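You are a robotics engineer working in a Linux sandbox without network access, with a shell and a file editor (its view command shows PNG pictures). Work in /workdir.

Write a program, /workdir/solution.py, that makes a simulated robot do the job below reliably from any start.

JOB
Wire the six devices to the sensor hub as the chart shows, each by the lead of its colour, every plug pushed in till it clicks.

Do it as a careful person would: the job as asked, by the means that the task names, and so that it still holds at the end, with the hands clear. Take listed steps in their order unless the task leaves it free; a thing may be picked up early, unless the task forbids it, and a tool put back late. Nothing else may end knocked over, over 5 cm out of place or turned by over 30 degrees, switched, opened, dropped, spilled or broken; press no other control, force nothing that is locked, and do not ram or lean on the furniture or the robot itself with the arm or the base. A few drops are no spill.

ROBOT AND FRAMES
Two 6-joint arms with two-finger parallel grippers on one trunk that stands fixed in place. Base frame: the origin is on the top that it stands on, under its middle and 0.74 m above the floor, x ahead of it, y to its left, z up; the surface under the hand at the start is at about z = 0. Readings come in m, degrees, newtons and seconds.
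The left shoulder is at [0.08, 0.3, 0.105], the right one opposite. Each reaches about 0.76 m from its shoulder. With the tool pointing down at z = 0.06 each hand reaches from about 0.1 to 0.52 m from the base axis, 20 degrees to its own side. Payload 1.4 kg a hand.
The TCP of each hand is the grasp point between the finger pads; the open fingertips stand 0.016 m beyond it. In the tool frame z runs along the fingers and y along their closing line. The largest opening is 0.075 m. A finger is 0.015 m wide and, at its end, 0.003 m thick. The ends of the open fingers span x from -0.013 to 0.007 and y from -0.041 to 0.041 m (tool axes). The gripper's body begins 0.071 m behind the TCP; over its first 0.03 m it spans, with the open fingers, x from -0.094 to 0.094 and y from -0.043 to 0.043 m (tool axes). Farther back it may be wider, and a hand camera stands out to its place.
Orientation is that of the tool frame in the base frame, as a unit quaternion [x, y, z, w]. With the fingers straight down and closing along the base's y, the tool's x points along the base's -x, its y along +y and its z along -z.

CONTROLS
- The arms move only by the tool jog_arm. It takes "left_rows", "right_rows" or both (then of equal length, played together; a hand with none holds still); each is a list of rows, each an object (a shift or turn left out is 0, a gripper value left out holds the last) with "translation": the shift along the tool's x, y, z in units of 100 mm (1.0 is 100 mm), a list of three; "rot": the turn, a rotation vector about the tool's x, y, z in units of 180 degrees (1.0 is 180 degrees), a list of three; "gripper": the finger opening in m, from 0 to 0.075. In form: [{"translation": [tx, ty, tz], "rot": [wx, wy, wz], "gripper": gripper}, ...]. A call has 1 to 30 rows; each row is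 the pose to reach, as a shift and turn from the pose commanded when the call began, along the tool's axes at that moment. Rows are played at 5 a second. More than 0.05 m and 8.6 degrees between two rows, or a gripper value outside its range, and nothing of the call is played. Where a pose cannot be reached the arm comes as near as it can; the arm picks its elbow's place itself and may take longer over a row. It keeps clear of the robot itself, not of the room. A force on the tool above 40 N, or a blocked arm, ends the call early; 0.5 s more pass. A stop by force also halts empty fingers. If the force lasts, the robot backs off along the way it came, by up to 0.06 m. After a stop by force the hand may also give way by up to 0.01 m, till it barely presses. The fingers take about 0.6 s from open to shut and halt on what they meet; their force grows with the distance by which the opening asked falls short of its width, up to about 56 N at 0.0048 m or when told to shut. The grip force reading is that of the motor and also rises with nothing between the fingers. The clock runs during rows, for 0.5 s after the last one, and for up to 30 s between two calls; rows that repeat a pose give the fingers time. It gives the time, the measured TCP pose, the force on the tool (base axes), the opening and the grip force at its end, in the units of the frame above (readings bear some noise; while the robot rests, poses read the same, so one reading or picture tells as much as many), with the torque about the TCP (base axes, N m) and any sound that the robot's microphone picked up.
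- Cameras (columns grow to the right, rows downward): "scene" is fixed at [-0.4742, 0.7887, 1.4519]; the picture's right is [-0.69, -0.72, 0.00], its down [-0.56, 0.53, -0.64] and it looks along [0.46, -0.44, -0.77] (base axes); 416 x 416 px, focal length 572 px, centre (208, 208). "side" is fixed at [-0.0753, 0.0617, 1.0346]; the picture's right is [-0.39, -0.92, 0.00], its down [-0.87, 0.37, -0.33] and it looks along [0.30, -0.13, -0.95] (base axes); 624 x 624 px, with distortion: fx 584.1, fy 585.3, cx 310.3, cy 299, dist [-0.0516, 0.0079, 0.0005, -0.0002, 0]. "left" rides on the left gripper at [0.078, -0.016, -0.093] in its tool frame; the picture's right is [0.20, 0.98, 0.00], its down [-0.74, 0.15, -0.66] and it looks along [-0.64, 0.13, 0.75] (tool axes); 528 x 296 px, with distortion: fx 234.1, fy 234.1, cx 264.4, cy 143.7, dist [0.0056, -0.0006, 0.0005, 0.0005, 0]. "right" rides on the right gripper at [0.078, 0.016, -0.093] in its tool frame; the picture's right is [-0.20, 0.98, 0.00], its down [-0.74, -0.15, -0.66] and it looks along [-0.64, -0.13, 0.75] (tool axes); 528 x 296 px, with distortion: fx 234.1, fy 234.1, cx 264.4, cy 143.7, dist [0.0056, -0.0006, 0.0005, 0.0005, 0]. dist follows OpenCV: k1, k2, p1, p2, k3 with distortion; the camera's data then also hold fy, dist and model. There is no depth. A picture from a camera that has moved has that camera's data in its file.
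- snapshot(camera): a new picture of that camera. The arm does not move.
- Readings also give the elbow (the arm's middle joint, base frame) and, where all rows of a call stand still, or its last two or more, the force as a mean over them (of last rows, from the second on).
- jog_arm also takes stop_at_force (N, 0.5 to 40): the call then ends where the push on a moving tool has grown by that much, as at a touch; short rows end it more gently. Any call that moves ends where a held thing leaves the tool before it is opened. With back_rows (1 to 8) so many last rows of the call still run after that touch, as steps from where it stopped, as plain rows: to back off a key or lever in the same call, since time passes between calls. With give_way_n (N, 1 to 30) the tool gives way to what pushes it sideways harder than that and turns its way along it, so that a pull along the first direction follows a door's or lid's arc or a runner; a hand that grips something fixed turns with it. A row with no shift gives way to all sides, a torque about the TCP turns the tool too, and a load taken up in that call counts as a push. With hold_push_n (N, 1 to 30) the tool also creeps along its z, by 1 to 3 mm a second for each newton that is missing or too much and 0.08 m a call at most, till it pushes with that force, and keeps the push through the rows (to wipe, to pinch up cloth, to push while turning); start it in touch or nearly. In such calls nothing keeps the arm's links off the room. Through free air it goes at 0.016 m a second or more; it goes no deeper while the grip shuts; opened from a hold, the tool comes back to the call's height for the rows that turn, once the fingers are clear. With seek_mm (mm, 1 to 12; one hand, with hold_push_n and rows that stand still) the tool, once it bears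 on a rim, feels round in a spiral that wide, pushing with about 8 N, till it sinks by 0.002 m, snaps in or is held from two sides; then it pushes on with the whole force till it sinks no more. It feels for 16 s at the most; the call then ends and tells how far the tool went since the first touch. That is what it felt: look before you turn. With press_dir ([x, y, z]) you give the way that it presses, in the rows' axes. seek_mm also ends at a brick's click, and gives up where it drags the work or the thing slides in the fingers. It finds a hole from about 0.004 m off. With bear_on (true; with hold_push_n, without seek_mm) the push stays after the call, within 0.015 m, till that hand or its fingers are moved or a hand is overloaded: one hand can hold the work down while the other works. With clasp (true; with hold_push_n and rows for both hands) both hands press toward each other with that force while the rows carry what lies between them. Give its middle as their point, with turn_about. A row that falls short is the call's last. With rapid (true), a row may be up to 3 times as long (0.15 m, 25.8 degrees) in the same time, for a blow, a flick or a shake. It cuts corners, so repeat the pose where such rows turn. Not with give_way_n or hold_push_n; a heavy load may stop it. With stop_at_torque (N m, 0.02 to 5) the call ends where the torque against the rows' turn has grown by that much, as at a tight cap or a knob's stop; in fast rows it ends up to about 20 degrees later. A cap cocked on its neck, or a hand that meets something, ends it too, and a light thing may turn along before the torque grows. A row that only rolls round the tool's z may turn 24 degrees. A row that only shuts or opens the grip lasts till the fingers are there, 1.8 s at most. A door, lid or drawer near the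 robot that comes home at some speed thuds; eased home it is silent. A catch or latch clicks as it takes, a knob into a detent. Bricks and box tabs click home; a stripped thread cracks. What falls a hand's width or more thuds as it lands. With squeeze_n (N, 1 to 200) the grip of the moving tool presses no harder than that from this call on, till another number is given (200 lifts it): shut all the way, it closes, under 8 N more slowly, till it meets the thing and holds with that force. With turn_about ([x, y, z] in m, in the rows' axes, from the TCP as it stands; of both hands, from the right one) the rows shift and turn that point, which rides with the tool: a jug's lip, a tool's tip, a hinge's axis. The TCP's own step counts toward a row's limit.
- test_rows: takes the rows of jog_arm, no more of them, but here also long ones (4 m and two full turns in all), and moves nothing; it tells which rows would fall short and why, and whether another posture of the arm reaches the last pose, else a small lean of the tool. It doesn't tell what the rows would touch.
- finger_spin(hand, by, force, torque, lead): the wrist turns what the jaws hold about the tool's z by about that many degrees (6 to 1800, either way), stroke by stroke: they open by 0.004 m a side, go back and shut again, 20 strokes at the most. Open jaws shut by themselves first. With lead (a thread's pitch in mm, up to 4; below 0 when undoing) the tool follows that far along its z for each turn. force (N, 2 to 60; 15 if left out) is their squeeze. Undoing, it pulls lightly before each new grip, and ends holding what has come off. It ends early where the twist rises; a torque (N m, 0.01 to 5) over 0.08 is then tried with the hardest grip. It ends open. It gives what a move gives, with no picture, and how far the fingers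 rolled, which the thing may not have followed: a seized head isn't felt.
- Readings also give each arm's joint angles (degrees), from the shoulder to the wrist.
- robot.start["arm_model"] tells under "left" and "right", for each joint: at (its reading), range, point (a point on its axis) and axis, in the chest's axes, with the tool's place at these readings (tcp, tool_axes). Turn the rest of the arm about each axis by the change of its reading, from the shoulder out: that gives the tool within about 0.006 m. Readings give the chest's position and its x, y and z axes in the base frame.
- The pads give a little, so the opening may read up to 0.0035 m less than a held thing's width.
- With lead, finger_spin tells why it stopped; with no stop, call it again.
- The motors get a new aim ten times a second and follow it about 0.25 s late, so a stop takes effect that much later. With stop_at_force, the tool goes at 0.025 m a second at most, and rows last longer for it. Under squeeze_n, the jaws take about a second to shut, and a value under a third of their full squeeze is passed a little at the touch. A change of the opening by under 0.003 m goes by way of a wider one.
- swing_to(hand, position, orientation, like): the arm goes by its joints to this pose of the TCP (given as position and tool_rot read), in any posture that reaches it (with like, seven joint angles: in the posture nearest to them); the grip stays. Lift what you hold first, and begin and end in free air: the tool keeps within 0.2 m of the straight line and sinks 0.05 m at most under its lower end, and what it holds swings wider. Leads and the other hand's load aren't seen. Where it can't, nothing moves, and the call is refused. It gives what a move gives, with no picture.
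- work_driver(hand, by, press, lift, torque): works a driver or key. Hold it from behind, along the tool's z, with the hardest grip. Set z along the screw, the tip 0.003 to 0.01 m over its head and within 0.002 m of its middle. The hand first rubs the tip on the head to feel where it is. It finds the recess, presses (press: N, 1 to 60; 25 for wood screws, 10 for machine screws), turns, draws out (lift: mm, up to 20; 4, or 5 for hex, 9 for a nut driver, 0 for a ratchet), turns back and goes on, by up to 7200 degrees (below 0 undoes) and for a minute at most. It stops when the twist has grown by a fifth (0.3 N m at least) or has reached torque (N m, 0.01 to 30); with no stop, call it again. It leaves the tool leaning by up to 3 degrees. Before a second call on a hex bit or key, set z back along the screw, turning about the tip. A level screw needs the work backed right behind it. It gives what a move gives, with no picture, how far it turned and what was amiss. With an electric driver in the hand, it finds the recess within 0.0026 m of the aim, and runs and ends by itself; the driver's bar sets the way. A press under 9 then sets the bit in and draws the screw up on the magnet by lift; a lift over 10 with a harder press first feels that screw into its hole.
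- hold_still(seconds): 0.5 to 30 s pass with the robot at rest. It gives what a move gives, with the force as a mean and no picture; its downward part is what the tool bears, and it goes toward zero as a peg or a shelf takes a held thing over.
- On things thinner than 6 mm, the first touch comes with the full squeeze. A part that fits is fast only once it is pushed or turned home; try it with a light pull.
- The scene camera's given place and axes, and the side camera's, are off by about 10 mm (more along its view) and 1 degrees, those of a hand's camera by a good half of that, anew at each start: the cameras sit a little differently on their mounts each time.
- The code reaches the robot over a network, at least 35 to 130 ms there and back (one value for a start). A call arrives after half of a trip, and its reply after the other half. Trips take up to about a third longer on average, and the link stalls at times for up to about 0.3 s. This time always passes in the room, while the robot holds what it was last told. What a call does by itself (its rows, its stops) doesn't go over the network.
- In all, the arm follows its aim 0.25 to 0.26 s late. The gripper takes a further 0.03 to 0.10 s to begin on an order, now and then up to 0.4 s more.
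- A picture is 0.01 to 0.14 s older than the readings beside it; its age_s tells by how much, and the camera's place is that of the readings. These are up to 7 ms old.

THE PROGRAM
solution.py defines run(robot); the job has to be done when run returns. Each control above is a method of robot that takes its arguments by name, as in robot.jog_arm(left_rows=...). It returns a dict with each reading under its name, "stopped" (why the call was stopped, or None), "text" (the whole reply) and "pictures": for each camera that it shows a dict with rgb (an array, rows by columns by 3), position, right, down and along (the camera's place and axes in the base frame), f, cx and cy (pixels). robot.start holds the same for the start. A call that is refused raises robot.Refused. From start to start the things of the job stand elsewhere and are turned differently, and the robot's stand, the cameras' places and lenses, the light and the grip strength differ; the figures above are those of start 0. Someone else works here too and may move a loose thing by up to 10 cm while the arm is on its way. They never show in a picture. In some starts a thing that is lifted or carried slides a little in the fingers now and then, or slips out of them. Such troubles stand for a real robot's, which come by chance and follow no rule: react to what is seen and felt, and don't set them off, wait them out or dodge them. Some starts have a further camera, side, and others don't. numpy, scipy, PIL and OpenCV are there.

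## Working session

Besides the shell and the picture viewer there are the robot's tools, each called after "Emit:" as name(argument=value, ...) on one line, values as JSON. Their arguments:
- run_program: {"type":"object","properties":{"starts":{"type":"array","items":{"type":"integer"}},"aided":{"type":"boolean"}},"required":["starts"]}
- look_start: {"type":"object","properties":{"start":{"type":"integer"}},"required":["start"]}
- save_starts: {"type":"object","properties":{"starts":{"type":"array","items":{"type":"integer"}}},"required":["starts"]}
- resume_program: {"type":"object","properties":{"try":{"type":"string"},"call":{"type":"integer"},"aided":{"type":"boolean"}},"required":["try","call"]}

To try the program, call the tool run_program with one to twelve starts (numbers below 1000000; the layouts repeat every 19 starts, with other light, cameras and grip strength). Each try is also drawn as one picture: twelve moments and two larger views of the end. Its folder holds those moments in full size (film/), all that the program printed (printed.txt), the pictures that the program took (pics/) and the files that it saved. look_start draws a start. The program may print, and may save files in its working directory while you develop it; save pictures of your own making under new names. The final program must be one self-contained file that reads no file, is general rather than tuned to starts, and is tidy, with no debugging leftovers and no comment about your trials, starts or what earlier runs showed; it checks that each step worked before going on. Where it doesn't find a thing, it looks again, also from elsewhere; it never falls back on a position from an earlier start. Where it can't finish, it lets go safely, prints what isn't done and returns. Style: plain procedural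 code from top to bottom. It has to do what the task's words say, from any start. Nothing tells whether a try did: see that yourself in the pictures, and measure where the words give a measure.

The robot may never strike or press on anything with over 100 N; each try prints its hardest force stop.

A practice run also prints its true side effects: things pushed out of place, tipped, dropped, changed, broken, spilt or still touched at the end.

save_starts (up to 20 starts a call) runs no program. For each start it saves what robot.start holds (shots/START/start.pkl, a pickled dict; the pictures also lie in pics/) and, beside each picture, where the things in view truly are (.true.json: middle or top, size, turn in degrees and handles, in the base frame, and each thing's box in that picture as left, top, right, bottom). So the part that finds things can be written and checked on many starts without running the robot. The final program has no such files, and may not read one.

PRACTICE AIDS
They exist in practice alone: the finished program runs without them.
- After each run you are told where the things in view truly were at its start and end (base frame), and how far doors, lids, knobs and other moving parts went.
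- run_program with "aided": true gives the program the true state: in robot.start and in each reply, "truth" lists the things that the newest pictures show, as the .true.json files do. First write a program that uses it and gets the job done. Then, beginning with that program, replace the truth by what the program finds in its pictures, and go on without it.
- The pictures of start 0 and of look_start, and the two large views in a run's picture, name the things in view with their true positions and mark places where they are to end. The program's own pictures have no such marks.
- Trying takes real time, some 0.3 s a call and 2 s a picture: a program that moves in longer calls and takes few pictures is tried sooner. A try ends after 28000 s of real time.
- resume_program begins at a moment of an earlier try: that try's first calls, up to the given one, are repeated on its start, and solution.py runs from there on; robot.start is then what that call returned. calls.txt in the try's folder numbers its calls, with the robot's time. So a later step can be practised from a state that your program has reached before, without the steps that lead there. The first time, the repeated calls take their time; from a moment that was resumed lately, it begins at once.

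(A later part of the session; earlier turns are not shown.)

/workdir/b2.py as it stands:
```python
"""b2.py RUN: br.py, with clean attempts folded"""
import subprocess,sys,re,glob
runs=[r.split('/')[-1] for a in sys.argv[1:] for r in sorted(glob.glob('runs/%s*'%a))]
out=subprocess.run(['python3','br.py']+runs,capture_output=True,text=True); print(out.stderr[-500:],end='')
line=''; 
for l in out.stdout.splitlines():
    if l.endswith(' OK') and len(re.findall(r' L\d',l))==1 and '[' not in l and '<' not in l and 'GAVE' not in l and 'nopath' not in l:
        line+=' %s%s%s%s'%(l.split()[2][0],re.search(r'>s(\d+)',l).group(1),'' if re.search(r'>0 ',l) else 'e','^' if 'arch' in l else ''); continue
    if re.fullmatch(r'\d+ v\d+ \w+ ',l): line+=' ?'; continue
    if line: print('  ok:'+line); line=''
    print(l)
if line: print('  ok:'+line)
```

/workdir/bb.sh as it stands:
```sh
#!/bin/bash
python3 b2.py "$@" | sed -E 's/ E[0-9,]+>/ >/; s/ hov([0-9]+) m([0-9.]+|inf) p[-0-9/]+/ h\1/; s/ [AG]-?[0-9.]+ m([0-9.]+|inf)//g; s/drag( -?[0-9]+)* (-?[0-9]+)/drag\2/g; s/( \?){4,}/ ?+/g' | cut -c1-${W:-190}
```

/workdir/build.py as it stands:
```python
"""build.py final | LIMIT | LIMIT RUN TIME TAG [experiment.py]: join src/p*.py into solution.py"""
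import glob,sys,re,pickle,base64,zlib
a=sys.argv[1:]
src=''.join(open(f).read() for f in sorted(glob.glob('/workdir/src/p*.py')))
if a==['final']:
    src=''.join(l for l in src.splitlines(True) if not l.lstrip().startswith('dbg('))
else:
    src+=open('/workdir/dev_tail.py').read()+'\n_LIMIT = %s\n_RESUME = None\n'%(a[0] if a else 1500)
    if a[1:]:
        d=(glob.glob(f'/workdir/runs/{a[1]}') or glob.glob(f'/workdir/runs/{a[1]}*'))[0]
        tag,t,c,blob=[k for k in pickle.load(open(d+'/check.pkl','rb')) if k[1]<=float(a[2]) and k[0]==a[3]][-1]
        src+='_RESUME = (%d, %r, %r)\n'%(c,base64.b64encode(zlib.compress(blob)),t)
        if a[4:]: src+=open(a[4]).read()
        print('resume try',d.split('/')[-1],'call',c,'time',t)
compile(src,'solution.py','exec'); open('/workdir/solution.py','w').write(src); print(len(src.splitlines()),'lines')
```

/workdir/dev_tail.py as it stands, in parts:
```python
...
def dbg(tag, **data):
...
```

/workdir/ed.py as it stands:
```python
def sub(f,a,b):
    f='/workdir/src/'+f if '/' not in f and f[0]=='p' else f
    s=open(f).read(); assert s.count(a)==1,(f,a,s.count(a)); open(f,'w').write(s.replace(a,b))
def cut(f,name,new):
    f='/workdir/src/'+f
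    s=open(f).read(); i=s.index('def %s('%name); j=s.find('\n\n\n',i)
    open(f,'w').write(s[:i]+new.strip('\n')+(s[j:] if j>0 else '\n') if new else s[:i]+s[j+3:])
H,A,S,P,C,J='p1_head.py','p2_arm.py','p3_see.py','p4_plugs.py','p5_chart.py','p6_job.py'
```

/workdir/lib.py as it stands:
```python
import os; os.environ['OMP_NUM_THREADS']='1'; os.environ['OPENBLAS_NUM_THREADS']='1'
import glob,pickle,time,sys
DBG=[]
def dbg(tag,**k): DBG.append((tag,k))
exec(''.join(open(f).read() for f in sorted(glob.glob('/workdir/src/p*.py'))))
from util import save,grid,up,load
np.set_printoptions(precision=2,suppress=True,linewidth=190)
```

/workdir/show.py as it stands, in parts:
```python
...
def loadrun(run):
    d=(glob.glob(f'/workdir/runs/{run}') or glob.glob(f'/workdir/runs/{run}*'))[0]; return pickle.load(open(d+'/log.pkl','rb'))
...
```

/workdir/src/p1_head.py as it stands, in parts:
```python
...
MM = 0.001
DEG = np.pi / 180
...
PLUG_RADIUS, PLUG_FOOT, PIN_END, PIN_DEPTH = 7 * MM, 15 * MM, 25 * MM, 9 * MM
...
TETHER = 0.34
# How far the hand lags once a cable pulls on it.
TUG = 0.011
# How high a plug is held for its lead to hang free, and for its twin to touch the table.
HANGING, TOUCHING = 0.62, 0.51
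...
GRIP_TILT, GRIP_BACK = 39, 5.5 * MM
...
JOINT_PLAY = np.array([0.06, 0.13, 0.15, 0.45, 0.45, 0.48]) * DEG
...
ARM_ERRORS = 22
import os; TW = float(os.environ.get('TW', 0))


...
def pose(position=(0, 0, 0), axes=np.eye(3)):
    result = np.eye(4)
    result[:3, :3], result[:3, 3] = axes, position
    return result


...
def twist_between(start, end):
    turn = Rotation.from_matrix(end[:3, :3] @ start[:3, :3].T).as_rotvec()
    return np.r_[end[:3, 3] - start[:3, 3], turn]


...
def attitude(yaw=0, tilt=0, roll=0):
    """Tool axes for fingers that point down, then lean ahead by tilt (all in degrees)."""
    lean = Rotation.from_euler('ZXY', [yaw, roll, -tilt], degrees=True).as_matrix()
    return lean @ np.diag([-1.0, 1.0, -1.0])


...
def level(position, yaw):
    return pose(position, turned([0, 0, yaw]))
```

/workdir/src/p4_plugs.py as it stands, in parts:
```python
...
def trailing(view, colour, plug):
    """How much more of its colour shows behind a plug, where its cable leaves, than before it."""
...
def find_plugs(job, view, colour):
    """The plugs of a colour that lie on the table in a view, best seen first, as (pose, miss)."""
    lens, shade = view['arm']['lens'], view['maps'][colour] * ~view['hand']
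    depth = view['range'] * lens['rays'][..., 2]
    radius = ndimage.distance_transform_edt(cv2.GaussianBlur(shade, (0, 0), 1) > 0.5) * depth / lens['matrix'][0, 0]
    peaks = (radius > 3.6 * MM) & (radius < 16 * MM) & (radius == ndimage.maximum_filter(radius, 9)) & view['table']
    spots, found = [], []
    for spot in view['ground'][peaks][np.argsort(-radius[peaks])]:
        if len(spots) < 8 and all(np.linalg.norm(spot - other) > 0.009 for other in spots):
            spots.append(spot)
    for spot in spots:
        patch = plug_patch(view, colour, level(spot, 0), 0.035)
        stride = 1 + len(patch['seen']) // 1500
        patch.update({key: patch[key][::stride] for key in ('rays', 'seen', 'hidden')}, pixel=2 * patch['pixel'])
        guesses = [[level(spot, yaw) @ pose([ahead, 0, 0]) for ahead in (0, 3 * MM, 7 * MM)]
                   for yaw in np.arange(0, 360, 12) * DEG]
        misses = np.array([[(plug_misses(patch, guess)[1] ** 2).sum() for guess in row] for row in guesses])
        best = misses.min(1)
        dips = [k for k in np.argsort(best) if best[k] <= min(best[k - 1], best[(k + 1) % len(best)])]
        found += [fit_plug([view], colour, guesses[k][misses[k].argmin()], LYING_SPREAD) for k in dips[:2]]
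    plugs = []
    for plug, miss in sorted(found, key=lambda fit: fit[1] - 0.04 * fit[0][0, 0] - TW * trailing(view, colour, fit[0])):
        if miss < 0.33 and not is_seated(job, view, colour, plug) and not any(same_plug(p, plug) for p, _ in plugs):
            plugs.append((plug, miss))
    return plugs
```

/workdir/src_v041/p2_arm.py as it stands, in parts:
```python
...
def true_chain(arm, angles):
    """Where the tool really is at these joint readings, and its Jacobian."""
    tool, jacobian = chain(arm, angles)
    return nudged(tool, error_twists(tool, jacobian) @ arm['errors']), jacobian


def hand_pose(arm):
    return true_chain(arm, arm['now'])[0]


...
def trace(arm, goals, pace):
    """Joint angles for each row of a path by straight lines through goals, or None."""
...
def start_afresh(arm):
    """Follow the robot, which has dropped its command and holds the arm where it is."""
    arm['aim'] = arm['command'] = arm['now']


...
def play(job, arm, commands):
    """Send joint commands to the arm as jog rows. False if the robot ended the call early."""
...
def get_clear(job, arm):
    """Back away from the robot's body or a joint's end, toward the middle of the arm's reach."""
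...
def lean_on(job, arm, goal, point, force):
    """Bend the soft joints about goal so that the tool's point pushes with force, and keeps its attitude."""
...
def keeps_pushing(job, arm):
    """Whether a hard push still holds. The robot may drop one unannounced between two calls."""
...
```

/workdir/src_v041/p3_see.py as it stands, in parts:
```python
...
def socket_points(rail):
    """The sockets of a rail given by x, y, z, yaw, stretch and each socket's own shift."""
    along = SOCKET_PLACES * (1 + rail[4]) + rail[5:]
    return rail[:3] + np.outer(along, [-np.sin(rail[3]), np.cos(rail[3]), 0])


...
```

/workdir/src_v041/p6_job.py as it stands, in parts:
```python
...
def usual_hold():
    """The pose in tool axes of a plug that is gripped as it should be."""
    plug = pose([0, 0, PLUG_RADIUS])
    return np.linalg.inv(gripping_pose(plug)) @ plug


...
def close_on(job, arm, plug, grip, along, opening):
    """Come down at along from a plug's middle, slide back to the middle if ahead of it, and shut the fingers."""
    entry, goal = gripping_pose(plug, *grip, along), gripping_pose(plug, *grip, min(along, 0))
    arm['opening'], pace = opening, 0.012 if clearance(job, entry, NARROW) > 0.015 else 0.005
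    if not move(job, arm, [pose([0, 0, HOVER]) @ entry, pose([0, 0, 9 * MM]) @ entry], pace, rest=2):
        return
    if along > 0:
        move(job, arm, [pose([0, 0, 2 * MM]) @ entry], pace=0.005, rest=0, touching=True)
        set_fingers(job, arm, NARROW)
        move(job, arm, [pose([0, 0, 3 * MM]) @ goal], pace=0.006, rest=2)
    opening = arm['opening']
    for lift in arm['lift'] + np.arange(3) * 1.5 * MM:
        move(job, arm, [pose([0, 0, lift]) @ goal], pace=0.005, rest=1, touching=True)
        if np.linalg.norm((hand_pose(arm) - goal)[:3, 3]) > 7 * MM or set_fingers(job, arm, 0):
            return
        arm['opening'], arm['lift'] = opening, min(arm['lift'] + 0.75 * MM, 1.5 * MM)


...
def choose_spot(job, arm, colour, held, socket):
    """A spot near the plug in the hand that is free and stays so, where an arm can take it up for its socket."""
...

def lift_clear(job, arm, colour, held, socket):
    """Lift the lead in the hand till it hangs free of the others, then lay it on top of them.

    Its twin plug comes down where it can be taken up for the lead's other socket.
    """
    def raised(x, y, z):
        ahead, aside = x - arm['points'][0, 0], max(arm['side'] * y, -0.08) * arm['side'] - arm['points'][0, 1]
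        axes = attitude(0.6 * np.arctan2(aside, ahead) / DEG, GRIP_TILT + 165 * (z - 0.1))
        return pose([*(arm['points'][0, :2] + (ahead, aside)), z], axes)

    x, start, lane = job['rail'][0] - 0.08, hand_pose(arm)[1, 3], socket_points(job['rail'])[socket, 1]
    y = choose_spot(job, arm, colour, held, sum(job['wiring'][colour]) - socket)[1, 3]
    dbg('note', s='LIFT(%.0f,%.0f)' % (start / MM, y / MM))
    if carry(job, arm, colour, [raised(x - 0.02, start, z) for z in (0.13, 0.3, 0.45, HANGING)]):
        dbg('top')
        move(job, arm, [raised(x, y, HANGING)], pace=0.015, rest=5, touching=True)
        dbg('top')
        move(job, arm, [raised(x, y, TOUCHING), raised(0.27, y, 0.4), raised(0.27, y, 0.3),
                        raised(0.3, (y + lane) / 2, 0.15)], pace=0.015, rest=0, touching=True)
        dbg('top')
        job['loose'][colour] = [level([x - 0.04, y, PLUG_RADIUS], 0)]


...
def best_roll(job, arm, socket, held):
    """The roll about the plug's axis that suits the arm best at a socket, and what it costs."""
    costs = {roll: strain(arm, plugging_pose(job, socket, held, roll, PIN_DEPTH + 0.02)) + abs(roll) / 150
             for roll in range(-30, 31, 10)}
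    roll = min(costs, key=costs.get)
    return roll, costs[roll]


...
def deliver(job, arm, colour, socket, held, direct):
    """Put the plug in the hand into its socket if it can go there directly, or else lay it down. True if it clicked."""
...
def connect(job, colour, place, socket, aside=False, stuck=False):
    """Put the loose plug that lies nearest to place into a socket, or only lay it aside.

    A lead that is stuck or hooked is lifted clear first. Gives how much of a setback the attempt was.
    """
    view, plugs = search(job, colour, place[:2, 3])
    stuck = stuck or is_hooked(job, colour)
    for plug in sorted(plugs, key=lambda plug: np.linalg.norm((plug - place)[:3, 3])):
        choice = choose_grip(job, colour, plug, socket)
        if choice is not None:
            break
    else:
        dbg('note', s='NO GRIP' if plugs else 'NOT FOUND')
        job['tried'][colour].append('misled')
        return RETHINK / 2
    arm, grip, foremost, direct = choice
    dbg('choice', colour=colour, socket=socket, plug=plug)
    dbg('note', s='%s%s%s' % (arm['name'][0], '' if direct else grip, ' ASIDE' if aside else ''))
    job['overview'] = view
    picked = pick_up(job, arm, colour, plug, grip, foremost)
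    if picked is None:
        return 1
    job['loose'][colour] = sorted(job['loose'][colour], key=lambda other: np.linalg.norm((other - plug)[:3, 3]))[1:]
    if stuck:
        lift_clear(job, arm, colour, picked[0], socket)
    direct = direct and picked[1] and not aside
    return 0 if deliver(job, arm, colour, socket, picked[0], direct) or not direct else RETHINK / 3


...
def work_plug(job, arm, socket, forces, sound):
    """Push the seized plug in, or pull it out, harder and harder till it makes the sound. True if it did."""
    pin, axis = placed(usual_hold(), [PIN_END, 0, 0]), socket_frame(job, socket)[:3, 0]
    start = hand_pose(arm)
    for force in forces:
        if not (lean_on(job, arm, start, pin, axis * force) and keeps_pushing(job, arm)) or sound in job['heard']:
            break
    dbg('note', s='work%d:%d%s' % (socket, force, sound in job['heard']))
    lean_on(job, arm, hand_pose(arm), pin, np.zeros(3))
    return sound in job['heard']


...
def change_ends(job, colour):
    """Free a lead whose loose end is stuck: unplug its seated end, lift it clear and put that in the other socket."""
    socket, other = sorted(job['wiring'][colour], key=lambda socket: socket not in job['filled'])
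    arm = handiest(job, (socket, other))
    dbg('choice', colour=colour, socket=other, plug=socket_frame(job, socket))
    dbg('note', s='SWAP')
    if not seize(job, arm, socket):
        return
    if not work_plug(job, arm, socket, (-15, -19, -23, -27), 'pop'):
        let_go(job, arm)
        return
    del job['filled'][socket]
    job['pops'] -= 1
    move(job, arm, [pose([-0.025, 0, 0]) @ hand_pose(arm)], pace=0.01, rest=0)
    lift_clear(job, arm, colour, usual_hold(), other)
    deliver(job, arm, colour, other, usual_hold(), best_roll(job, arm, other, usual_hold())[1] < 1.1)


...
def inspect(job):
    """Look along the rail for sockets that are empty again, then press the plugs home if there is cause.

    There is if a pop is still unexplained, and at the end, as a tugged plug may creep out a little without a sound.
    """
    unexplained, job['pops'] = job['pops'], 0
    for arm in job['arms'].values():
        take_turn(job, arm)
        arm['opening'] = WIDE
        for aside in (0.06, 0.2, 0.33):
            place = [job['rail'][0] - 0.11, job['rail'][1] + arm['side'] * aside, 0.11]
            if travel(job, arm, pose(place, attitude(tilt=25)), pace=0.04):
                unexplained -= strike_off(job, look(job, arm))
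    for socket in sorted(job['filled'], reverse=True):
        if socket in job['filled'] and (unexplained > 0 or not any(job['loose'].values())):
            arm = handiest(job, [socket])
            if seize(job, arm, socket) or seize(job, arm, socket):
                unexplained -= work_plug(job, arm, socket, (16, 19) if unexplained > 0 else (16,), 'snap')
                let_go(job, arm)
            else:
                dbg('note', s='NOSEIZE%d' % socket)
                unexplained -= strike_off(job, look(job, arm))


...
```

View /workdir/v/t.png

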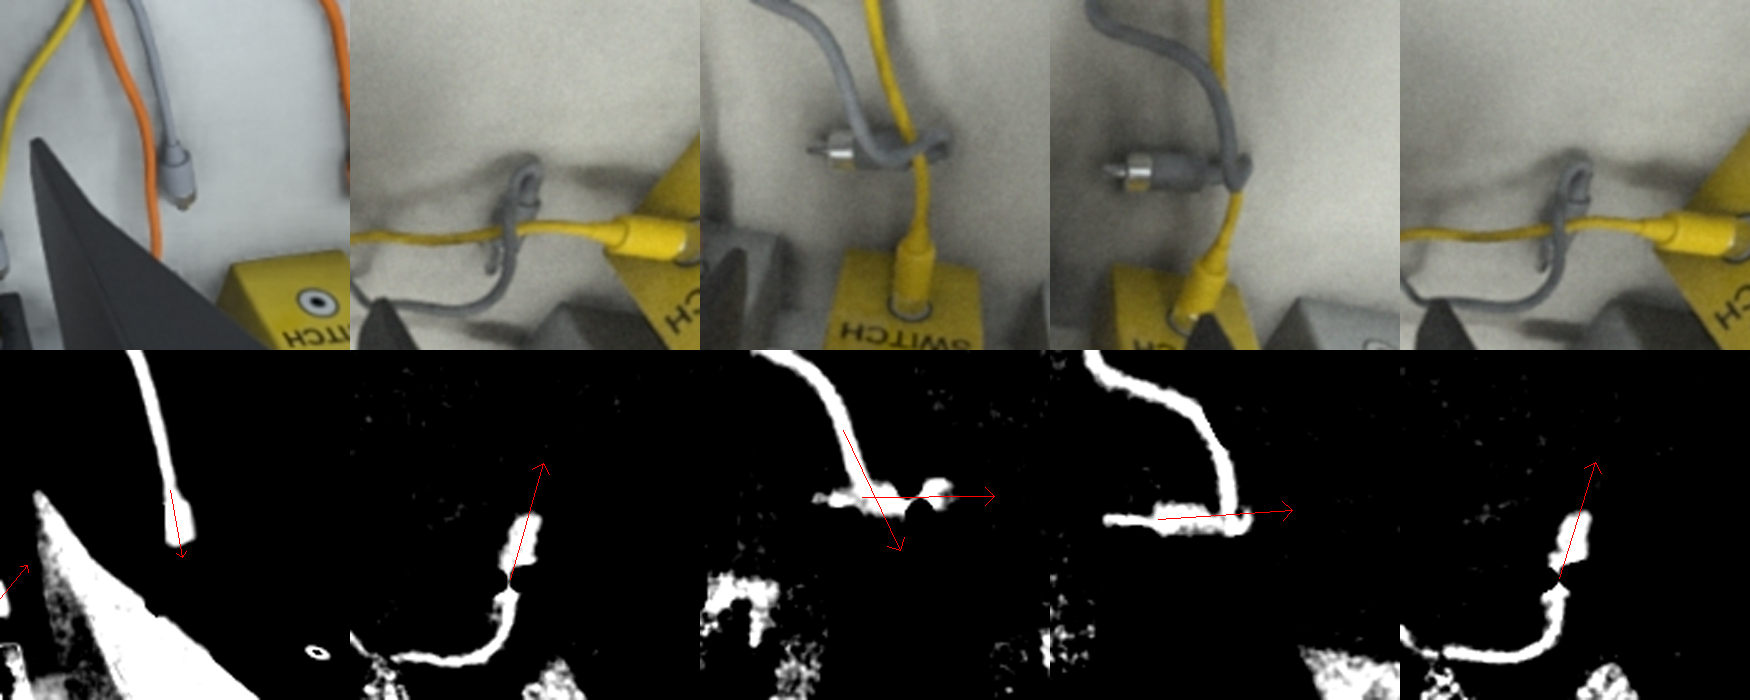

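```bash
cd /workdir && python3 - <<'E'
from ed import *
sub(P,'''    for plug, miss in sorted(found, key=lambda fit: fit[1] - 0.04 * fit[0][0, 0] - TW * trailing(view, colour, fit[0])):''','''    found.sort(key=lambda fit: fit[1] - 0.04 * fit[0][0, 0] - 0.07 * trailing(view, colour, fit[0]))
    for plug, miss in found:''')
sub(H,"import os; TW = float(os.environ.get('TW', 0))\n","")
E
cat t31.py q2.py; python3 t31.py 041 | cut -c1-200
```

```text
# lag profile of lifts
from show import *
import glob
for d in sorted(glob.glob('runs/%s_start*'%sys.argv[1])):
    log=pickle.load(open(d+'/log.pkl','rb'))[0]; cur=None; col=None
    for tag,t,c,k,tr in log:
        if tag=='choice': col=k['colour']
        if tag=='note' and str(k['s']).startswith('LIFT'): cur=[]; t0=t; snd=''
        elif cur is not None:
            if tag=='lag': cur.append(min(np.linalg.norm(k['lag']),np.linalg.norm(k['lag']-k['usual']))/MM)
            if tag=='reply' and 'heard' in k['extra']: snd+=' %s@%d'%(k['extra']['heard'],len(cur))
            if tag=='top' or (tag=='note' and str(k['s']).startswith('TUG')):
                print(d[9:],'%4.0f'%t0,col[:4],'ok ' if tag=='top' else 'TUG',' '.join('%d'%round(x) for x in cur),snd); cur=None
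from show import *
import sys
run,t0,t1=sys.argv[1],float(sys.argv[2]),float(sys.argv[3])
L,st,job=loadrun(run)
for i,(tag,t,c,x,truth) in enumerate(L):
    if t0<=t<=t1:
        if tag=='move': print(round(t,1),c,'move',x['arm'],(x['goal'][:3,3]*1e3).round(),'off',(x['off'][:3]*1e3).round(1))
        elif tag=='reply' and (x['stopped'] or x['extra']): print(round(t,1),c,x['stopped'],x['extra'],x['left_ft_force'],x['right_ft_force'])
        elif tag=='stopped': print('   ',x['text'][-int(sys.argv[4]):] if sys.argv[4:] else '')
        elif tag=='note': print(round(t,1),x['s'])
start116  215 yell ok  1 3 3 3 4 3 4 2 3 2 4 4 4 4 5 4 5 6 6 6 4 6 5 8 5 7 6 5 6 6 7 6 
start116  351 purp ok  1 0 2 2 2 2 3 4 5 3 4 4 4 2 3 4 1 1 1 1 2 3 2 3 2 1 2 1 0 1 
start116  618 purp ok  3 2 2 2 2 1 2 3 2 2 2 2 3 4 3 3 2 4 2 4 5 5 5 5 5 3 5 6 4 5 4 4 
start116  745 oran ok  1 2 1 2 2 3 2 4 2 3 3 3 4 3 3 3 4 4 2 4 4 4 4 6 6 6 6 5 4 5 5 3 
start65  647 blue ok  2 2 1 1 1 2 1 2 1 2 2 2 2 3 2 2 4 2 4 3 3 4 3 5 5 3 4 4 5 4 4 3 
start68  619 grey TUG 1 1 2 2 1 2 3 3 3 3 1 3 5 5 5 6 7 8 8 9 12 
start68  803 blue ok  1 1 1 3 3 2 1 1 1 1 2 3 3 1 1 3 2 2 1 3 1 2 1 2 2 4 3 4 5 4 6 4 
start71  706 blue ok  3 2 1 2 1 1 2 1 1 1 1 0 2 1 1 1 1 2 1 2 1 1 3 3 5 4 3 4 4 4 5 3 
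start74  260 yell ok  2 2 2 2 2 2 1 2 2 2 2 2 4 6 4 4 4 5 4 3 2 5 5 6 6 7 5 5 5 5 5 5 
start74  631 purp ok  2 3 3 3 4 4 3 3 3 5 5 6 6 7 8 7 9 9 9 9 8 8 8 9 8 9 8 9 8 8 8 8 
start75  838 yell TUG 5 5 6 6 5 4 5 4 4 6 7 7 9 9 10 7 10 10 10 10 11 13 15 16 15 17 21  pop@6
start75 1204 oran TUG 1 2 1 3 2 3 1 3 4 1 2 1 2 1 4 5 7 9 12 14 18 
start75 1645 grey TUG 2 3 2 2 2 3 3 2 3 4 4 4 5 8 11 16 
start75 2008 grey TUG 1 1 2 3 3 4 3 5 6 8 7 8 8 9 14 22 
start75 2205 grey TUG 2 2 1 2 2 3 2 4 3 4 4 4 3 7 5 9 13 22 30 
start76  443 purp ok  2 2 2 2 3 3 2 2 3 2 3 3 3 4 3 3 4 3 3 4 4 4 4 2 3 3 5 4 3 5 
start76  719 purp ok  3 2 4 3 3 4 3 2 2 4 3 4 5 6 6 6 6 4 6 7 5 5 6 6 7 7 7 5 8 6 5 4 
start76 1381 grey TUG 2 2 2 2 2 3 4 5 3 3 6 4 5 8 7 11 12 11 14 18 
start76 1726 grey TUG 1 1 2 1 1 1 2 2 3 4 4 4 6 7 8 11 13 16 21 
start76 1918 grey TUG 1 1 1 1 1 2 2 4 3 3 2 3 4 5 5 7 6 7 8 8 9 12 11 13 11 14 16 18 24 
start78  302 purp ok  4 4 2 3 3 3 3 5 4 3 5 4 4 5 5 5 6 4 4 4 7 5 6 3 5 4 4 4 3 4 4 
start78  448 blue ok  1 2 1 1 1 1 1 1 2 3 1 2 4 3 3 3 3 3 3 3 2 4 4 4 4 5 4 4 4 5 4 5 
start78  663 grey ok  1 1 2 2 2 2 2 2 1 2 2 2 3 3 3 2 2 2 3 4 4 3 5 4 4 3 3 4 4 2 3 3 
start80  188 yell ok  3 4 4 5 3 1 3 2 3 3 3 3 2 3 2 3 3 3 4 5 6 6 4 5 4 5 4 3 6 5 4 5 
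start80  347 purp ok  4 3 4 3 2 2 2 2 2 2 1 1 2 0 2 2 2 3 2 2 3 3 0 3 2 4 3 3 2 1 2 3 3 3 2 
start80  417 blue ok  1 1 1 1 1 1 1 1 3 2 1 2 2 4 3 4 5 7 8 4 6 4 5 6 6 6 6 6 7 7 4 7 
start80  604 gree ok  2 1 1 1 1 1 2 2 2 2 1 2 3 4 4 4 5 5 5 6 8 7 6 6 7 6 7 7 7 8 9 8 
start95  361 purp ok  1 2 2 3 4 4 4 4 6 5 4 5 6 6 6 9 9 9 8 6 9 8 9 9 8 9 8 8 8 8 
start95  609 blue ok  1 2 2 1 1 2 1 2 2 1 2 1 1 3 3 2 4 3 4 4 5 5 5 8 8 9 8 7 7 7 5 7 
start97  195 yell ok  2 2 3 3 4 3 3 3 2 1 2 3 2 3 5 3 6 4 5 6 5 6 6 8 6 6 7 6 7 5 5 4 
start97  352 purp ok  4 3 2 2 3 2 3 4 3 4 2 4 1 1 2 3 2 2 3 4 2 1 1 2 2 1 4 1 3 3 1 3 2 3 3 2 
start97  569 gree ok  3 3 3 3 2 3 3 2 2 2 3 3 2 2 3 4 4 3 3 3 2 3 3 6 2 4 4 4 4 5 6 6 
start97  722 purp ok  4 3 3 3 4 5 3 3 2 1 2 2 3 3 2 3 3 2 0 4 4 2 4 3 6 2 3 6 6 6 5 4 
```

```bash
cd /workdir && W=200 ./bb.sh 041_start65 | tail -30; cat t25.py
```

```text
== 041_start65  chart 0.27 0.96  plan o2 y3 g4 g0 y1 p7 b9 b5 o6 g10 p11 g8
  ok: o2 y3
141 v26 yell 424,8 y3 m0.01 >s1 l ASIDE h27 >0 down(357,8,8,0)
  ok: g4
216 v34 purp 421,-128 y20 m0.01|398,-69 y21 m0.02 >s11 r ASIDE h35 >0 down(397,-385,8,0)
252 v37 blue 366,-302 y-0 m0.21 >s9 r h38 >42 NOGRIP 25.0
  ok: p7 o6^ g0 y1
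488 v59 blue 368,-289 y-46 m0.13|364,-305 y-29 m0.14 >s9 r h60 >-65 drag1 down(395,-224,8,0)
530 v61 blue 387,-217 y3 m0.02 >s9 r h62 >-65 [539 F 40 N] drag2 down(332,-197,10,0)
560 v63 purp 407,-216 y-4 m0.01 >s11 r ASIDE h64 >0 down(358,-236,8,0)
587 v66 blue 288,-246 y-47 m0.07|300,-234 y-58 m0.08 >s9 r h67 >26 L70:6/8/15 OK STRESS >s5 SWAP <pop> work9:-19True LIFT(-236,-196) L72:-0/4/12 OK
712 v73 blue 352,-220 y-43 m0.01 >s9 r h74 >-30 drag1 down(398,-194,9,0)
753 v75 gree 308,-373 y-15 m0.06|312,-357 y-28 m0.07 >s10 r h76 >-30 drag1 down(395,-325,8,0)
  ok: g10
824 v82 gree 444,-337 y-22 m0.01 >s8 r h83 >-30 drag9 NOGRIP 2.1 drag11
  ok: p11^
912 v89 blue 439,-187 y-23 m0.01 >s9 r h90 >0 L93:0/3/5 L95:-0/3/4 L96:2/6/11/14 OK
986 v97 gree 444,-329 y-21 m0.24 >s8 r h98 >-45 drag13 NOGRIP 2.9 drag9
  ok: ? ?
1013 v101 gree 443,-320 y-22 m0.24 >s8 r h102 >-65 drag0 down(332,-441,11,0)
1054 v103 gree 328,-446 y-58 m0.01 >s8 r h104 >0 L107:3/7/14 OK work11:16False work10:16False work9:16False work8:16False work7:16False work6:16False work5:16False work4:16False work3:16False work2:16
from show import *
import collections
pre=collections.Counter(); post=collections.Counter(); fin=collections.Counter(); low=collections.Counter(); pops=[]
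for d in sorted(glob.glob('runs/03[127]_*')+glob.glob('runs/02[68]_*')):
    L,st,job=loadrun(d.split('/')[1]); face=0.47 if job['rail'][0]>0.445 else 0.42; S=socket_points(job['rail']); col=None; filled={}; hist=collections.defaultdict(list)
    def dep(truth,col,s):
        for q in truth or []:
            if q['name']==col+' plug' and abs(q['centre'][1]-S[s,1])<0.012 and abs(q['centre'][2]-0.035)<0.008 and q['centre'][0]>face-0.04: return round((q['centre'][0]-face)*1000)+25
    for tag,t,c,k,truth in L:
        col=k.get('colour',col)
        if tag=='lined': s=k['socket']
        if tag=='push':
            x=dep(truth,col,s)
            if x is not None: (post if 'snap' in k['heard'] else pre)[x]+=1
        if tag=='filled': filled[k['socket']]=col
        if truth:
            for s_,c_ in filled.items():
                x=dep(truth,c_,s_)
                if not hist[s_] or hist[s_][-1][0]!=x: hist[s_].append((x,int(t)))
        if tag=='reply' and 'pop' in str(k['extra'].get('heard','')):
            for s_ in hist: hist[s_].append(('POP',int(t)))
    for s_,h in hist.items():
        if len(job['filled'])==12: fin[[x for x,_ in h if x!='POP'][-1]]+=1
        xs=[x for x,_ in h if x!='POP' and x is not None]
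        if xs and min(xs)<8: pops.append((d[6:],s_,' '.join('%s'%x for x,_ in h)[:90]))
print('no snap yet',sorted(pre.items())); print('after snap',sorted(post.items())); print('final',fin)
for p in pops[:40]: print(*p)
```

```bash
cd /workdir && cat > t36.py <<'E'
# depth history of seated plugs in the last part of a run
from show import *
run=sys.argv[1]; t0=float(sys.argv[2]); col=sys.argv[3]
L,st,job=loadrun(run); last=None
for tag,t,c,k,truth in L:
    if t<t0: continue
    if tag=='note': print(round(t),k['s'])
    if tag=='reply' and (k['stopped'] or k['extra']): print('   ',round(t,1),k['stopped'],k['extra'],k['right_ft_force'])
    if truth:
        s=[(np.array(q['centre'])*1000).round().tolist() for q in truth if q['name']==col+' plug']
        if s!=last: print(round(t,1),tag,s, (k['goal'][:3,3]*1000).round() if tag=='move' else ''); last=s
E
python3 t36.py 041_start65 1075 green | head -70
```

```text
    1075.5 None {'stops so far': '1, the hardest at 40 N'} [-2.7, -1.2, -1.3]
1075.5 move [[449.0, -326.0, 35.0], [380.0, -260.0, 70.0]] [ 367. -253.   85.]
    1076.3 None {'stops so far': '1, the hardest at 40 N'} [-2.6, -1.2, -1.0]
1076.3 move [[449.0, -326.0, 35.0], [385.0, -241.0, 70.0]] [ 372. -235.   85.]
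    1077.2 None {'stops so far': '1, the hardest at 40 N'} [-3.0, -0.8, -0.8]
1077.2 move [[449.0, -326.0, 35.0], [390.0, -221.0, 70.0]] [ 377. -216.   85.]
    1078.0 None {'stops so far': '1, the hardest at 40 N'} [-3.3, -1.3, -0.8]
1078.0 move [[449.0, -326.0, 35.0], [394.0, -202.0, 69.0]] [ 381. -197.   85.]
    1078.8 None {'stops so far': '1, the hardest at 40 N'} [-2.5, -1.8, -1.9]
1078.8 move [[449.0, -326.0, 35.0], [399.0, -183.0, 69.0]] [ 386. -179.   85.]
    1079.6 None {'stops so far': '1, the hardest at 40 N'} [0.0, -0.3, 0.1]
1079.6 move [[449.0, -326.0, 35.0], [397.0, -182.0, 52.0]] [ 386. -179.   68.]
    1080.8 None {'stops so far': '1, the hardest at 40 N'} [-1.4, -1.5, -1.4]
1080.8 move [[449.0, -326.0, 35.0], [402.0, -180.0, 56.0]] [ 386. -179.   68.]
    1082.8 None {'stops so far': '1, the hardest at 40 N'} [0.6, -0.1, 1.1]
1082.8 move [[449.0, -326.0, 35.0], [420.0, -145.0, 32.0]] [ 409. -140.   47.]
    1084.1 None {'stops so far': '1, the hardest at 40 N'} [-2.6, -1.2, -0.6]
1084.1 move [[449.0, -326.0, 35.0], [436.0, -143.0, 34.0]] [ 423. -140.   47.]
    1085.3 None {'stops so far': '1, the hardest at 40 N'} [0.1, 0.4, -0.3]
1085.3 move [[449.0, -326.0, 35.0], [437.0, -142.0, 35.0]] [ 423. -140.   47.]
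    1086.8 None {'stops so far': '1, the hardest at 40 N'} [-3.6, -0.7, -0.2]
1086.8 move [[449.0, -326.0, 35.0], [446.0, -142.0, 36.0]] [ 432. -140.   47.]
    1087.8 None {'stops so far': '1, the hardest at 40 N'} [-4.9, -2.4, -0.4]
1087.8 move [[449.0, -326.0, 35.0], [446.0, -143.0, 34.0]] [ 435. -140.   47.]
    1088.8 None {'stops so far': '1, the hardest at 40 N'} [-8.1, -2.6, 2.5]
1088.8 move [[449.0, -326.0, 35.0], [448.0, -143.0, 34.0]] [ 438. -140.   47.]
    1090.4 None {'stops so far': '1, the hardest at 40 N'} [-5.9, 2.5, -0.7]
1090.4 push [[449.0, -326.0, 35.0], [449.0, -143.0, 34.0]] 
    1091.8 None {'heard': 'snap', 'stops so far': '1, the hardest at 40 N'} [-18.4, -3.9, -6.8]
    1092.7 None {'stops so far': '1, the hardest at 40 N'} [-17.6, -3.0, -6.3]
1092.7 push [[449.0, -326.0, 35.0], [455.0, -143.0, 34.0]] 
    1094.9 None {'stops so far': '1, the hardest at 40 N'} [2.8, 1.6, -3.6]
    1096.1 None {'stops so far': '1, the hardest at 40 N'} [1.8, 0.1, -0.5]
    1097.5 None {'stops so far': '1, the hardest at 40 N'} [3.3, 0.7, 0.8]
1097.5 move [[449.0, -326.0, 35.0], [455.0, -143.0, 35.0]] [ 414. -141.   75.]
    1100.2 None {'stops so far': '1, the hardest at 40 N'} [-1.8, 1.1, -3.1]
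    1104.2 None {'stops so far': '1, the hardest at 40 N'} [-0.2, 1.0, -0.4]
    1106.9 None {'stops so far': '1, the hardest at 40 N'} [-0.6, 1.3, -0.4]
    1109.6 None {'stops so far': '1, the hardest at 40 N'} [-0.2, 0.6, -0.7]
    1111.6 None {'stops so far': '1, the hardest at 40 N'} [-0.7, 0.1, -1.0]
    1114.9 None {'stops so far': '1, the hardest at 40 N'} [-1.2, -2.1, -1.0]
    1117.5 None {'stops so far': '1, the hardest at 40 N'} [2.2, 0.2, 1.7]
    1120.2 None {'stops so far': '1, the hardest at 40 N'} [-2.2, 1.2, -1.4]
    1122.8 None {'stops so far': '1, the hardest at 40 N'} [0.3, 0.8, 1.7]
    1124.9 None {'stops so far': '1, the hardest at 40 N'} [-3.0, 0.9, -0.4]
    1126.1 None {'stops so far': '1, the hardest at 40 N'} [-4.1, 0.7, -0.1]
    1127.3 None {'stops so far': '1, the hardest at 40 N'} [-4.1, 1.8, 2.1]
    1129.5 None {'stops so far': '1, the hardest at 40 N'} [-14.6, 1.1, 0.2]
    1130.3 None {'stops so far': '1, the hardest at 40 N'} [-15.3, 1.9, 0.6]
1130 work11:16False
    1132.5 None {'stops so far': '1, the hardest at 40 N'} [0.4, -0.3, 2.0]
    1133.5 None {'stops so far': '1, the hardest at 40 N'} [1.0, -1.6, 0.0]
    1135.1 None {'stops so far': '1, the hardest at 40 N'} [2.5, -1.1, -0.3]
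    1137.4 None {'stops so far': '1, the hardest at 40 N'} [-2.1, -0.5, -0.6]
    1139.5 None {'stops so far': '1, the hardest at 40 N'} [0.9, -0.5, 0.2]
    1140.7 None {'stops so far': '1, the hardest at 40 N'} [0.1, 0.6, 0.4]
    1141.9 None {'stops so far': '1, the hardest at 40 N'} [-2.9, 0.0, -1.6]
    1143.5 None {'stops so far': '1, the hardest at 40 N'} [-3.3, -0.1, -0.3]
    1145.9 None {'stops so far': '1, the hardest at 40 N'} [-9.6, 0.8, -4.0]
    1146.7 None {'stops so far': '1, the hardest at 40 N'} [-10.2, -0.2, -3.8]
1147 work10:16False
1146.7 note [[450.0, -323.0, 35.0], [455.0, -143.0, 35.0]] 
    1148.9 None {'stops so far': '1, the hardest at 40 N'} [2.4, 0.1, 0.9]
    1150.1 None {'stops so far': '1, the hardest at 40 N'} [-0.6, -0.6, -0.7]
    1151.8 None {'stops so far': '1, the hardest at 40 N'} [0.8, 0.5, -0.9]
1151.8 move [[451.0, -323.0, 35.0], [455.0, -143.0, 35.0]] [ 417. -321.   78.]
    1154.2 None {'stops so far': '1, the hardest at 40 N'} [0.2, -0.2, 0.9]
    1156.3 None {'stops so far': '1, the hardest at 40 N'} [-4.0, 0.1, -0.4]
    1157.5 None {'stops so far': '1, the hardest at 40 N'} [-4.5, -0.6, -0.4]
    1159.7 None {'stops so far': '1, the hardest at 40 N'} [-15.8, -2.6, -5.3]Exception ignored on flushing sys.stdout:
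BrokenPipeError: [Errno 32] Broken pipe
```

```bash
cd /workdir && cat > t37.py <<'E'
# final press: force read, depth before / after / at the end
from show import *
import collections,re
rows=[]
for d in sorted(sum([glob.glob('runs/%s_*'%r) for r in sys.argv[1:]],[])):
    L,st,job=loadrun(d.split('/')[1]); face=0.47 if job['rail'][0]>0.445 else 0.42; S=socket_points(job['rail'])
    def dep(truth,s):
        for q in truth or []:
            if q['name'].endswith(' plug') and abs(q['centre'][1]-S[s,1])<0.012 and abs(q['centre'][2]-0.035)<0.008 and q['centre'][0]>face-0.04: return round((q['centre'][0]-face)*1000)+25
    T=[(i,tr) for i,(tag,t,c,k,tr) in enumerate(L) if tr]
    for i,(tag,t,c,k,truth) in enumerate(L):
        if tag=='note' and re.match(r'work\d+:\d',k['s']):
            s=int(re.match(r'work(\d+)',k['s'])[1]); r=[x[3] for x in L[:i] if x[0]=='reply'][-1]
            f=min(r['left_ft_force'][0],r['right_ft_force'][0])
            before=dep([tr for j,tr in T if j<i][-1],s); after=dep([tr for j,tr in T if j>i][0],s); end=dep(T[-1][1],s)
            rows.append((d[6:],s,f,before,dep(truth,s),after,end))
F=np.array([r[2] for r in rows]); print(len(F),np.percentile(F,[0,5,25,50,75,95,100]))
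for k in (3,4,5,6): print(sorted(collections.Counter(r[k] for r in rows if r[k] is not None).items()))
for r in rows:
    if r[3] is not None and min(x for x in r[3:] if x is not None)<9: print(r)
E
python3 t37.py 038 041
```

```text
241 [-29.4 -23.1 -19.5 -16.9 -15.1 -12.7 -10. ]
[(4, 1), (5, 1), (6, 2), (8, 6), (9, 61), (10, 130)]
[(5, 1), (8, 1), (9, 11), (10, 188)]
[(6, 1), (8, 1), (9, 13), (10, 186)]
[(6, 1), (9, 14), (10, 186)]
('38_start173', 10, -15.1, 5, 9, 9, 9)
('38_start52', 9, -10.0, 6, 9, 9, 9)
('38_start53', 9, -17.9, 8, 10, 9, 9)
('38_start53', 4, -16.8, 8, 9, 9, 9)
('38_start57', 5, -17.8, 8, 10, 10, 10)
('38_start58', 1, -15.5, 8, 9, 9, 9)
('41_start65', 10, -10.2, 4, 5, 6, 6)
('41_start68', 1, -12.3, 8, 8, 8, 9)
('41_start74', 8, -17.3, 6, 10, 10, 10)
('41_start80', 10, -19.1, 8, 10, 10, 10)
```

```bash
cd /workdir && python3 q2.py 041_start76 1828 1846 300 | grep -v "stops so far': '[0-9], the hardest at [0-9]* N'} \[" | cut -c1-400; echo; python3 q2.py 041_start75 508 522 300 | cut -c1-400
```

```text
1829.5 1624 move left [291. 320. 135.] off [-0.1  0.3 -0.5]
1829.5 l(180, 39)
1833.3 1626 move left [360. 295.  68.] off [ 0.2  0.8 -0.3]
1833.3 E305,44,42>42
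1836.2 1628 move left [322. 314.  27.] off [ 0.5 -0.5  0.4]
1837.2 1629 move left [322. 314.  20.] off [-0.4 -0.4 -1.3]
1841.0 1631 move left [360. 295.  21.] off [-18.8   4.7  -5.9]
1842.0 1632 stopped in row 2 (left hand): the force on the tool passed its limit at 60 N (the readings are from after the stop); the commanded pose is now the measured one {'stops so far': '7, the hardest at 60 N', 'stopped in row 2 (left hand)': 'the force on the tool passed its limit at 60 N (the readings are from after the stop); the commanded pose is now the measured one'} [-8.7, 1.0, 15.8] [-
    n: [0.0002, -0.0, 0.1051]
chest axes: [[1.0, 0.0, 0.0002], [0.0, 1.0, 0.0002], [-0.0002, -0.0002, 1.0]]
stops so far: 7, the hardest at 60 N
stopped in row 2 (left hand): the force on the tool passed its limit at 60 N (the readings are from after the stop); the commanded pose is now the measured one
1844.4 1634 move left [341. 301.  67.] off [ 8.9 -2.1 -2.8]

508.7 440 move right [ 423. -367.   47.] off [0.4 1.3 0.5]
509.9 441 move right [ 423. -367.   47.] off [-0.2 -0.7  0.1]
511.4 443 move right [ 432. -367.   47.] off [ 0.8 -0.4  1.3]
512.4 444 move right [ 435. -367.   47.] off [-0.3  0.9 -0.5]
513.4 445 move right [ 438. -367.   47.] off [-3.3  0.5 -2.2]
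518.7 449 stopped in row 3 (right hand): the force on the tool passed its limit at 53 N (the readings are from after the stop); the commanded pose is now the measured one {'stops so far': '1, the hardest at 53 N', 'stopped in row 3 (right hand)': 'the force on the tool passed its limit at 53 N (the readings are from after the stop); the commanded pose is now the measured one'} [0.3, -0.4, -0.6] [2
    ition: [0.0002, -0.0001, 0.105]
chest axes: [[1.0, 0.0001, 0.0], [-0.0001, 1.0, 0.0], [0.0, 0.0, 1.0]]
stops so far: 1, the hardest at 53 N
stopped in row 3 (right hand): the force on the tool passed its limit at 53 N (the readings are from after the stop); the commanded pose is now the measured one
519.7 450 None {'stops so far': '1, the hardest at 53 N'} [-0.8, -0.9, -1.3] [4.0, -1.8, -0.8]
520.9 451 None {'stops so far': '1, the hardest at 53 N'} [0.4, 0.3, -1.1] [2.1, -0.2, -0.8]
520.9 451 move right [ 414. -367.   47.] off [ 3.6  3.8 -1.4]
521.7 452 None {'stops so far': '1, the hardest at 53 N'} [-0.4, 0.0, -0.3] [-0.2, 0.0, -2.5]
521.7 452 move right [ 411. -367.   66.] off [7.1 2.1 0. ]
```

```bash
cd /workdir && python3 - <<'E'
from ed import *
cut(A,'move','''
def follow(job, arm, goals, pace=0.03, rest=0):
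    """Send the tool through goals, leading each joint by its play. False if the robot didn't go all the way."""
    path = trace(arm, goals, pace)
    if path is None:
        dbg('no path', goal=goals[-1])
        return False
    commands, before = [], arm['now']
    for angles in path:
        arm['way'] = np.where(np.abs(angles - before) > 0.03 * DEG, np.sign(angles - before), arm['way'])
        commands.append(angles + arm['sag'] + arm['way'] * JOINT_PLAY)
        before = angles
    if not play(job, arm, commands + commands[-1:] * rest):
        if arm['cramped']:
            get_clear(job, arm)
        return False
    arm['aim'] = path[-1]
    return True


def move(job, arm, goals, pace=0.03, rest=3, touching=False):
    """Take the tool through goals and, in free air, learn how the joints sag. False if it didn't get there."""
    if not follow(job, arm, goals, pace, rest):
        return False
    dbg('move', arm=arm['name'], goal=goals[-1], off=twist_between(goals[-1], hand_pose(arm)), rest=rest, touching=touching)
    off = np.linalg.norm(twist_between(goals[-1], hand_pose(arm))[:3])
    unloaded = np.linalg.norm(arm['force']) < 6
    if off > 0.03 and unloaded:
        dbg('note', s='RESYNC')
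        start_afresh(arm)
    elif rest >= 2 and not touching:
        # What is more than sag comes from the robot having changed its command unannounced.
        short, limit = arm['sag'] + arm['aim'] - arm['now'], 0.5 * DEG + 3 * JOINT_PLAY
        arm['sag'] = np.clip(short, -limit, limit)
        arm['command'] = arm['command'] - unloaded * (short - arm['sag'])
    return off < (0.03 if touching else 0.015)
''')
cut(A,'carry','''
def carry(job, arm, colour, goals, limit=TUG):
    """Take the plug in the hand through goals step by step, feeling whether its cable holds the soft wrist back.

    If it lags by more than limit, the hand goes back the way it came. Each tug makes it bear more the next time.
    """
    steps = [true_chain(arm, angles)[0] for angles in [arm['aim'], *(trace(arm, goals, 0.02) or [])]]
    usual = np.clip((steps[0] - hand_pose(arm))[:3, 3], -0.012, 0.012)
    for k, step in enumerate(steps[1:], 1):
        follow(job, arm, [step])
        lag = (step - hand_pose(arm))[:3, 3]
        dbg('lag', k=k, lag=lag, usual=usual, at=step[:3, 3])
        if min(np.linalg.norm(lag), np.linalg.norm(lag - usual)) > limit + TUG / 3 * min(job['tugs'][colour], 6):
            dbg('note', s='TUG%d/%d' % (k, len(steps) - 1))
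            job['tugs'][colour] += 1
            move(job, arm, steps[k - 1::-1], rest=0, touching=True)
            return False
    return len(steps) > 1
''')
sub(H,'''# How far the hand lags once a cable pulls on it.
TUG = 0.011
''','''# How far the hand lags once a cable pulls on it, and how far it may while it draws a lead out from under others.
TUG, HAUL = 0.011, 0.03
''')
cut(J,'lift_clear','''
def raised(arm, x, y, z):
    """A pose for holding a plug high up, turned away from the shoulder and the more upright the higher it is."""
    y = arm['side'] * max(arm['side'] * y, -0.08)
    ahead, aside = (x, y) - arm['points'][0, :2]
    return pose([x, y, z], attitude(0.6 * np.arctan2(aside, ahead) / DEG, GRIP_TILT + 165 * (z - 0.1)))


def lift_clear(job, arm, colour, held, socket):
    """Lift the lead in the hand till it hangs free of the others, then lay it on top of them. False if it is caught.

    Its twin plug comes down where it can be taken up for the lead's other socket.
    """
    x, start, lane = job['rail'][0] - 0.08, hand_pose(arm)[1, 3], socket_points(job['rail'])[socket, 1]
    y = choose_spot(job, arm, colour, held, sum(job['wiring'][colour]) - socket)[1, 3]
    dbg('note', s='LIFT(%.0f,%.0f)' % (start / MM, y / MM))
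    if not carry(job, arm, colour, [raised(arm, x - 0.02, start, z) for z in (0.13, 0.3, 0.45, HANGING)], HAUL):
        return False
    dbg('top')
    move(job, arm, [raised(arm, x, y, HANGING)], pace=0.015, rest=5, touching=True)
    way_down = [(x, y, TOUCHING), (0.27, y, 0.4), (0.27, y, 0.3), (0.3, (y + lane) / 2, 0.15)]
    move(job, arm, [raised(arm, *place) for place in way_down], pace=0.015, rest=0, touching=True)
    dbg('top')
    job['loose'][colour] = [level([x - 0.04, y, PLUG_RADIUS], 0)]
    return True
''')
sub(J,'''    if stuck:
        lift_clear(job, arm, colour, picked[0], socket)
    direct = direct and picked[1] and not aside
''','''    free = not stuck or lift_clear(job, arm, colour, picked[0], socket)
    direct = direct and picked[1] and free and not aside
''')
sub(J,'''    lift_clear(job, arm, colour, usual_hold(), other)
    deliver(job, arm, colour, other, usual_hold(), best_roll(job, arm, other, usual_hold())[1] < 1.1)
''','''    free = lift_clear(job, arm, colour, usual_hold(), other)
    deliver(job, arm, colour, other, usual_hold(), free and best_roll(job, arm, other, usual_hold())[1] < 1.1)
''')
sub(J,'''        if not (lean_on(job, arm, start, pin, axis * force) and keeps_pushing(job, arm)) or sound in job['heard']:
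            break
''','''        reached = pose(axis * ((hand_pose(arm) - start)[:3, 3] @ axis)) @ start
        if not (lean_on(job, arm, reached, pin, axis * force) and keeps_pushing(job, arm)) or sound in job['heard']:
            break
''')
sub(J,"work_plug(job, arm, socket, (16, 19) if unexplained > 0 else (16,), 'snap')","work_plug(job, arm, socket, (14, 17), 'snap')")
sub(J,'''        move(job, arm, [pose([0, 0, 3 * MM]) @ goal], pace=0.006, rest=2)
    opening''','''        if not move(job, arm, [pose([0, 0, 3 * MM]) @ goal], pace=0.006, rest=2):
            return
    opening''')
E
python3 lint.py | grep -v shadows; cat stress.py
```

```text
unused top set()
long []


import random as _random
_next_move = next_move


def next_move(job, setbacks):
    r = _next_move(job, setbacks)
    done = _STATE.setdefault('stress', set())
    if len(job['loose'][r[0]]) == 1 and not r[3] and r[0] not in done:
        done.add(r[0])
        if _random.SystemRandom().random() < 0.3:
            dbg('note', s='STRESS')
            change_ends(job, r[0])
            if any(job['loose'].values()):
                return next_move(job, setbacks)
    return r
```

```bash
cd /workdir && cp -r src src_v042 && python3 build.py 2400 && cat stress.py >> solution.py
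```

```text
1808 lines
```

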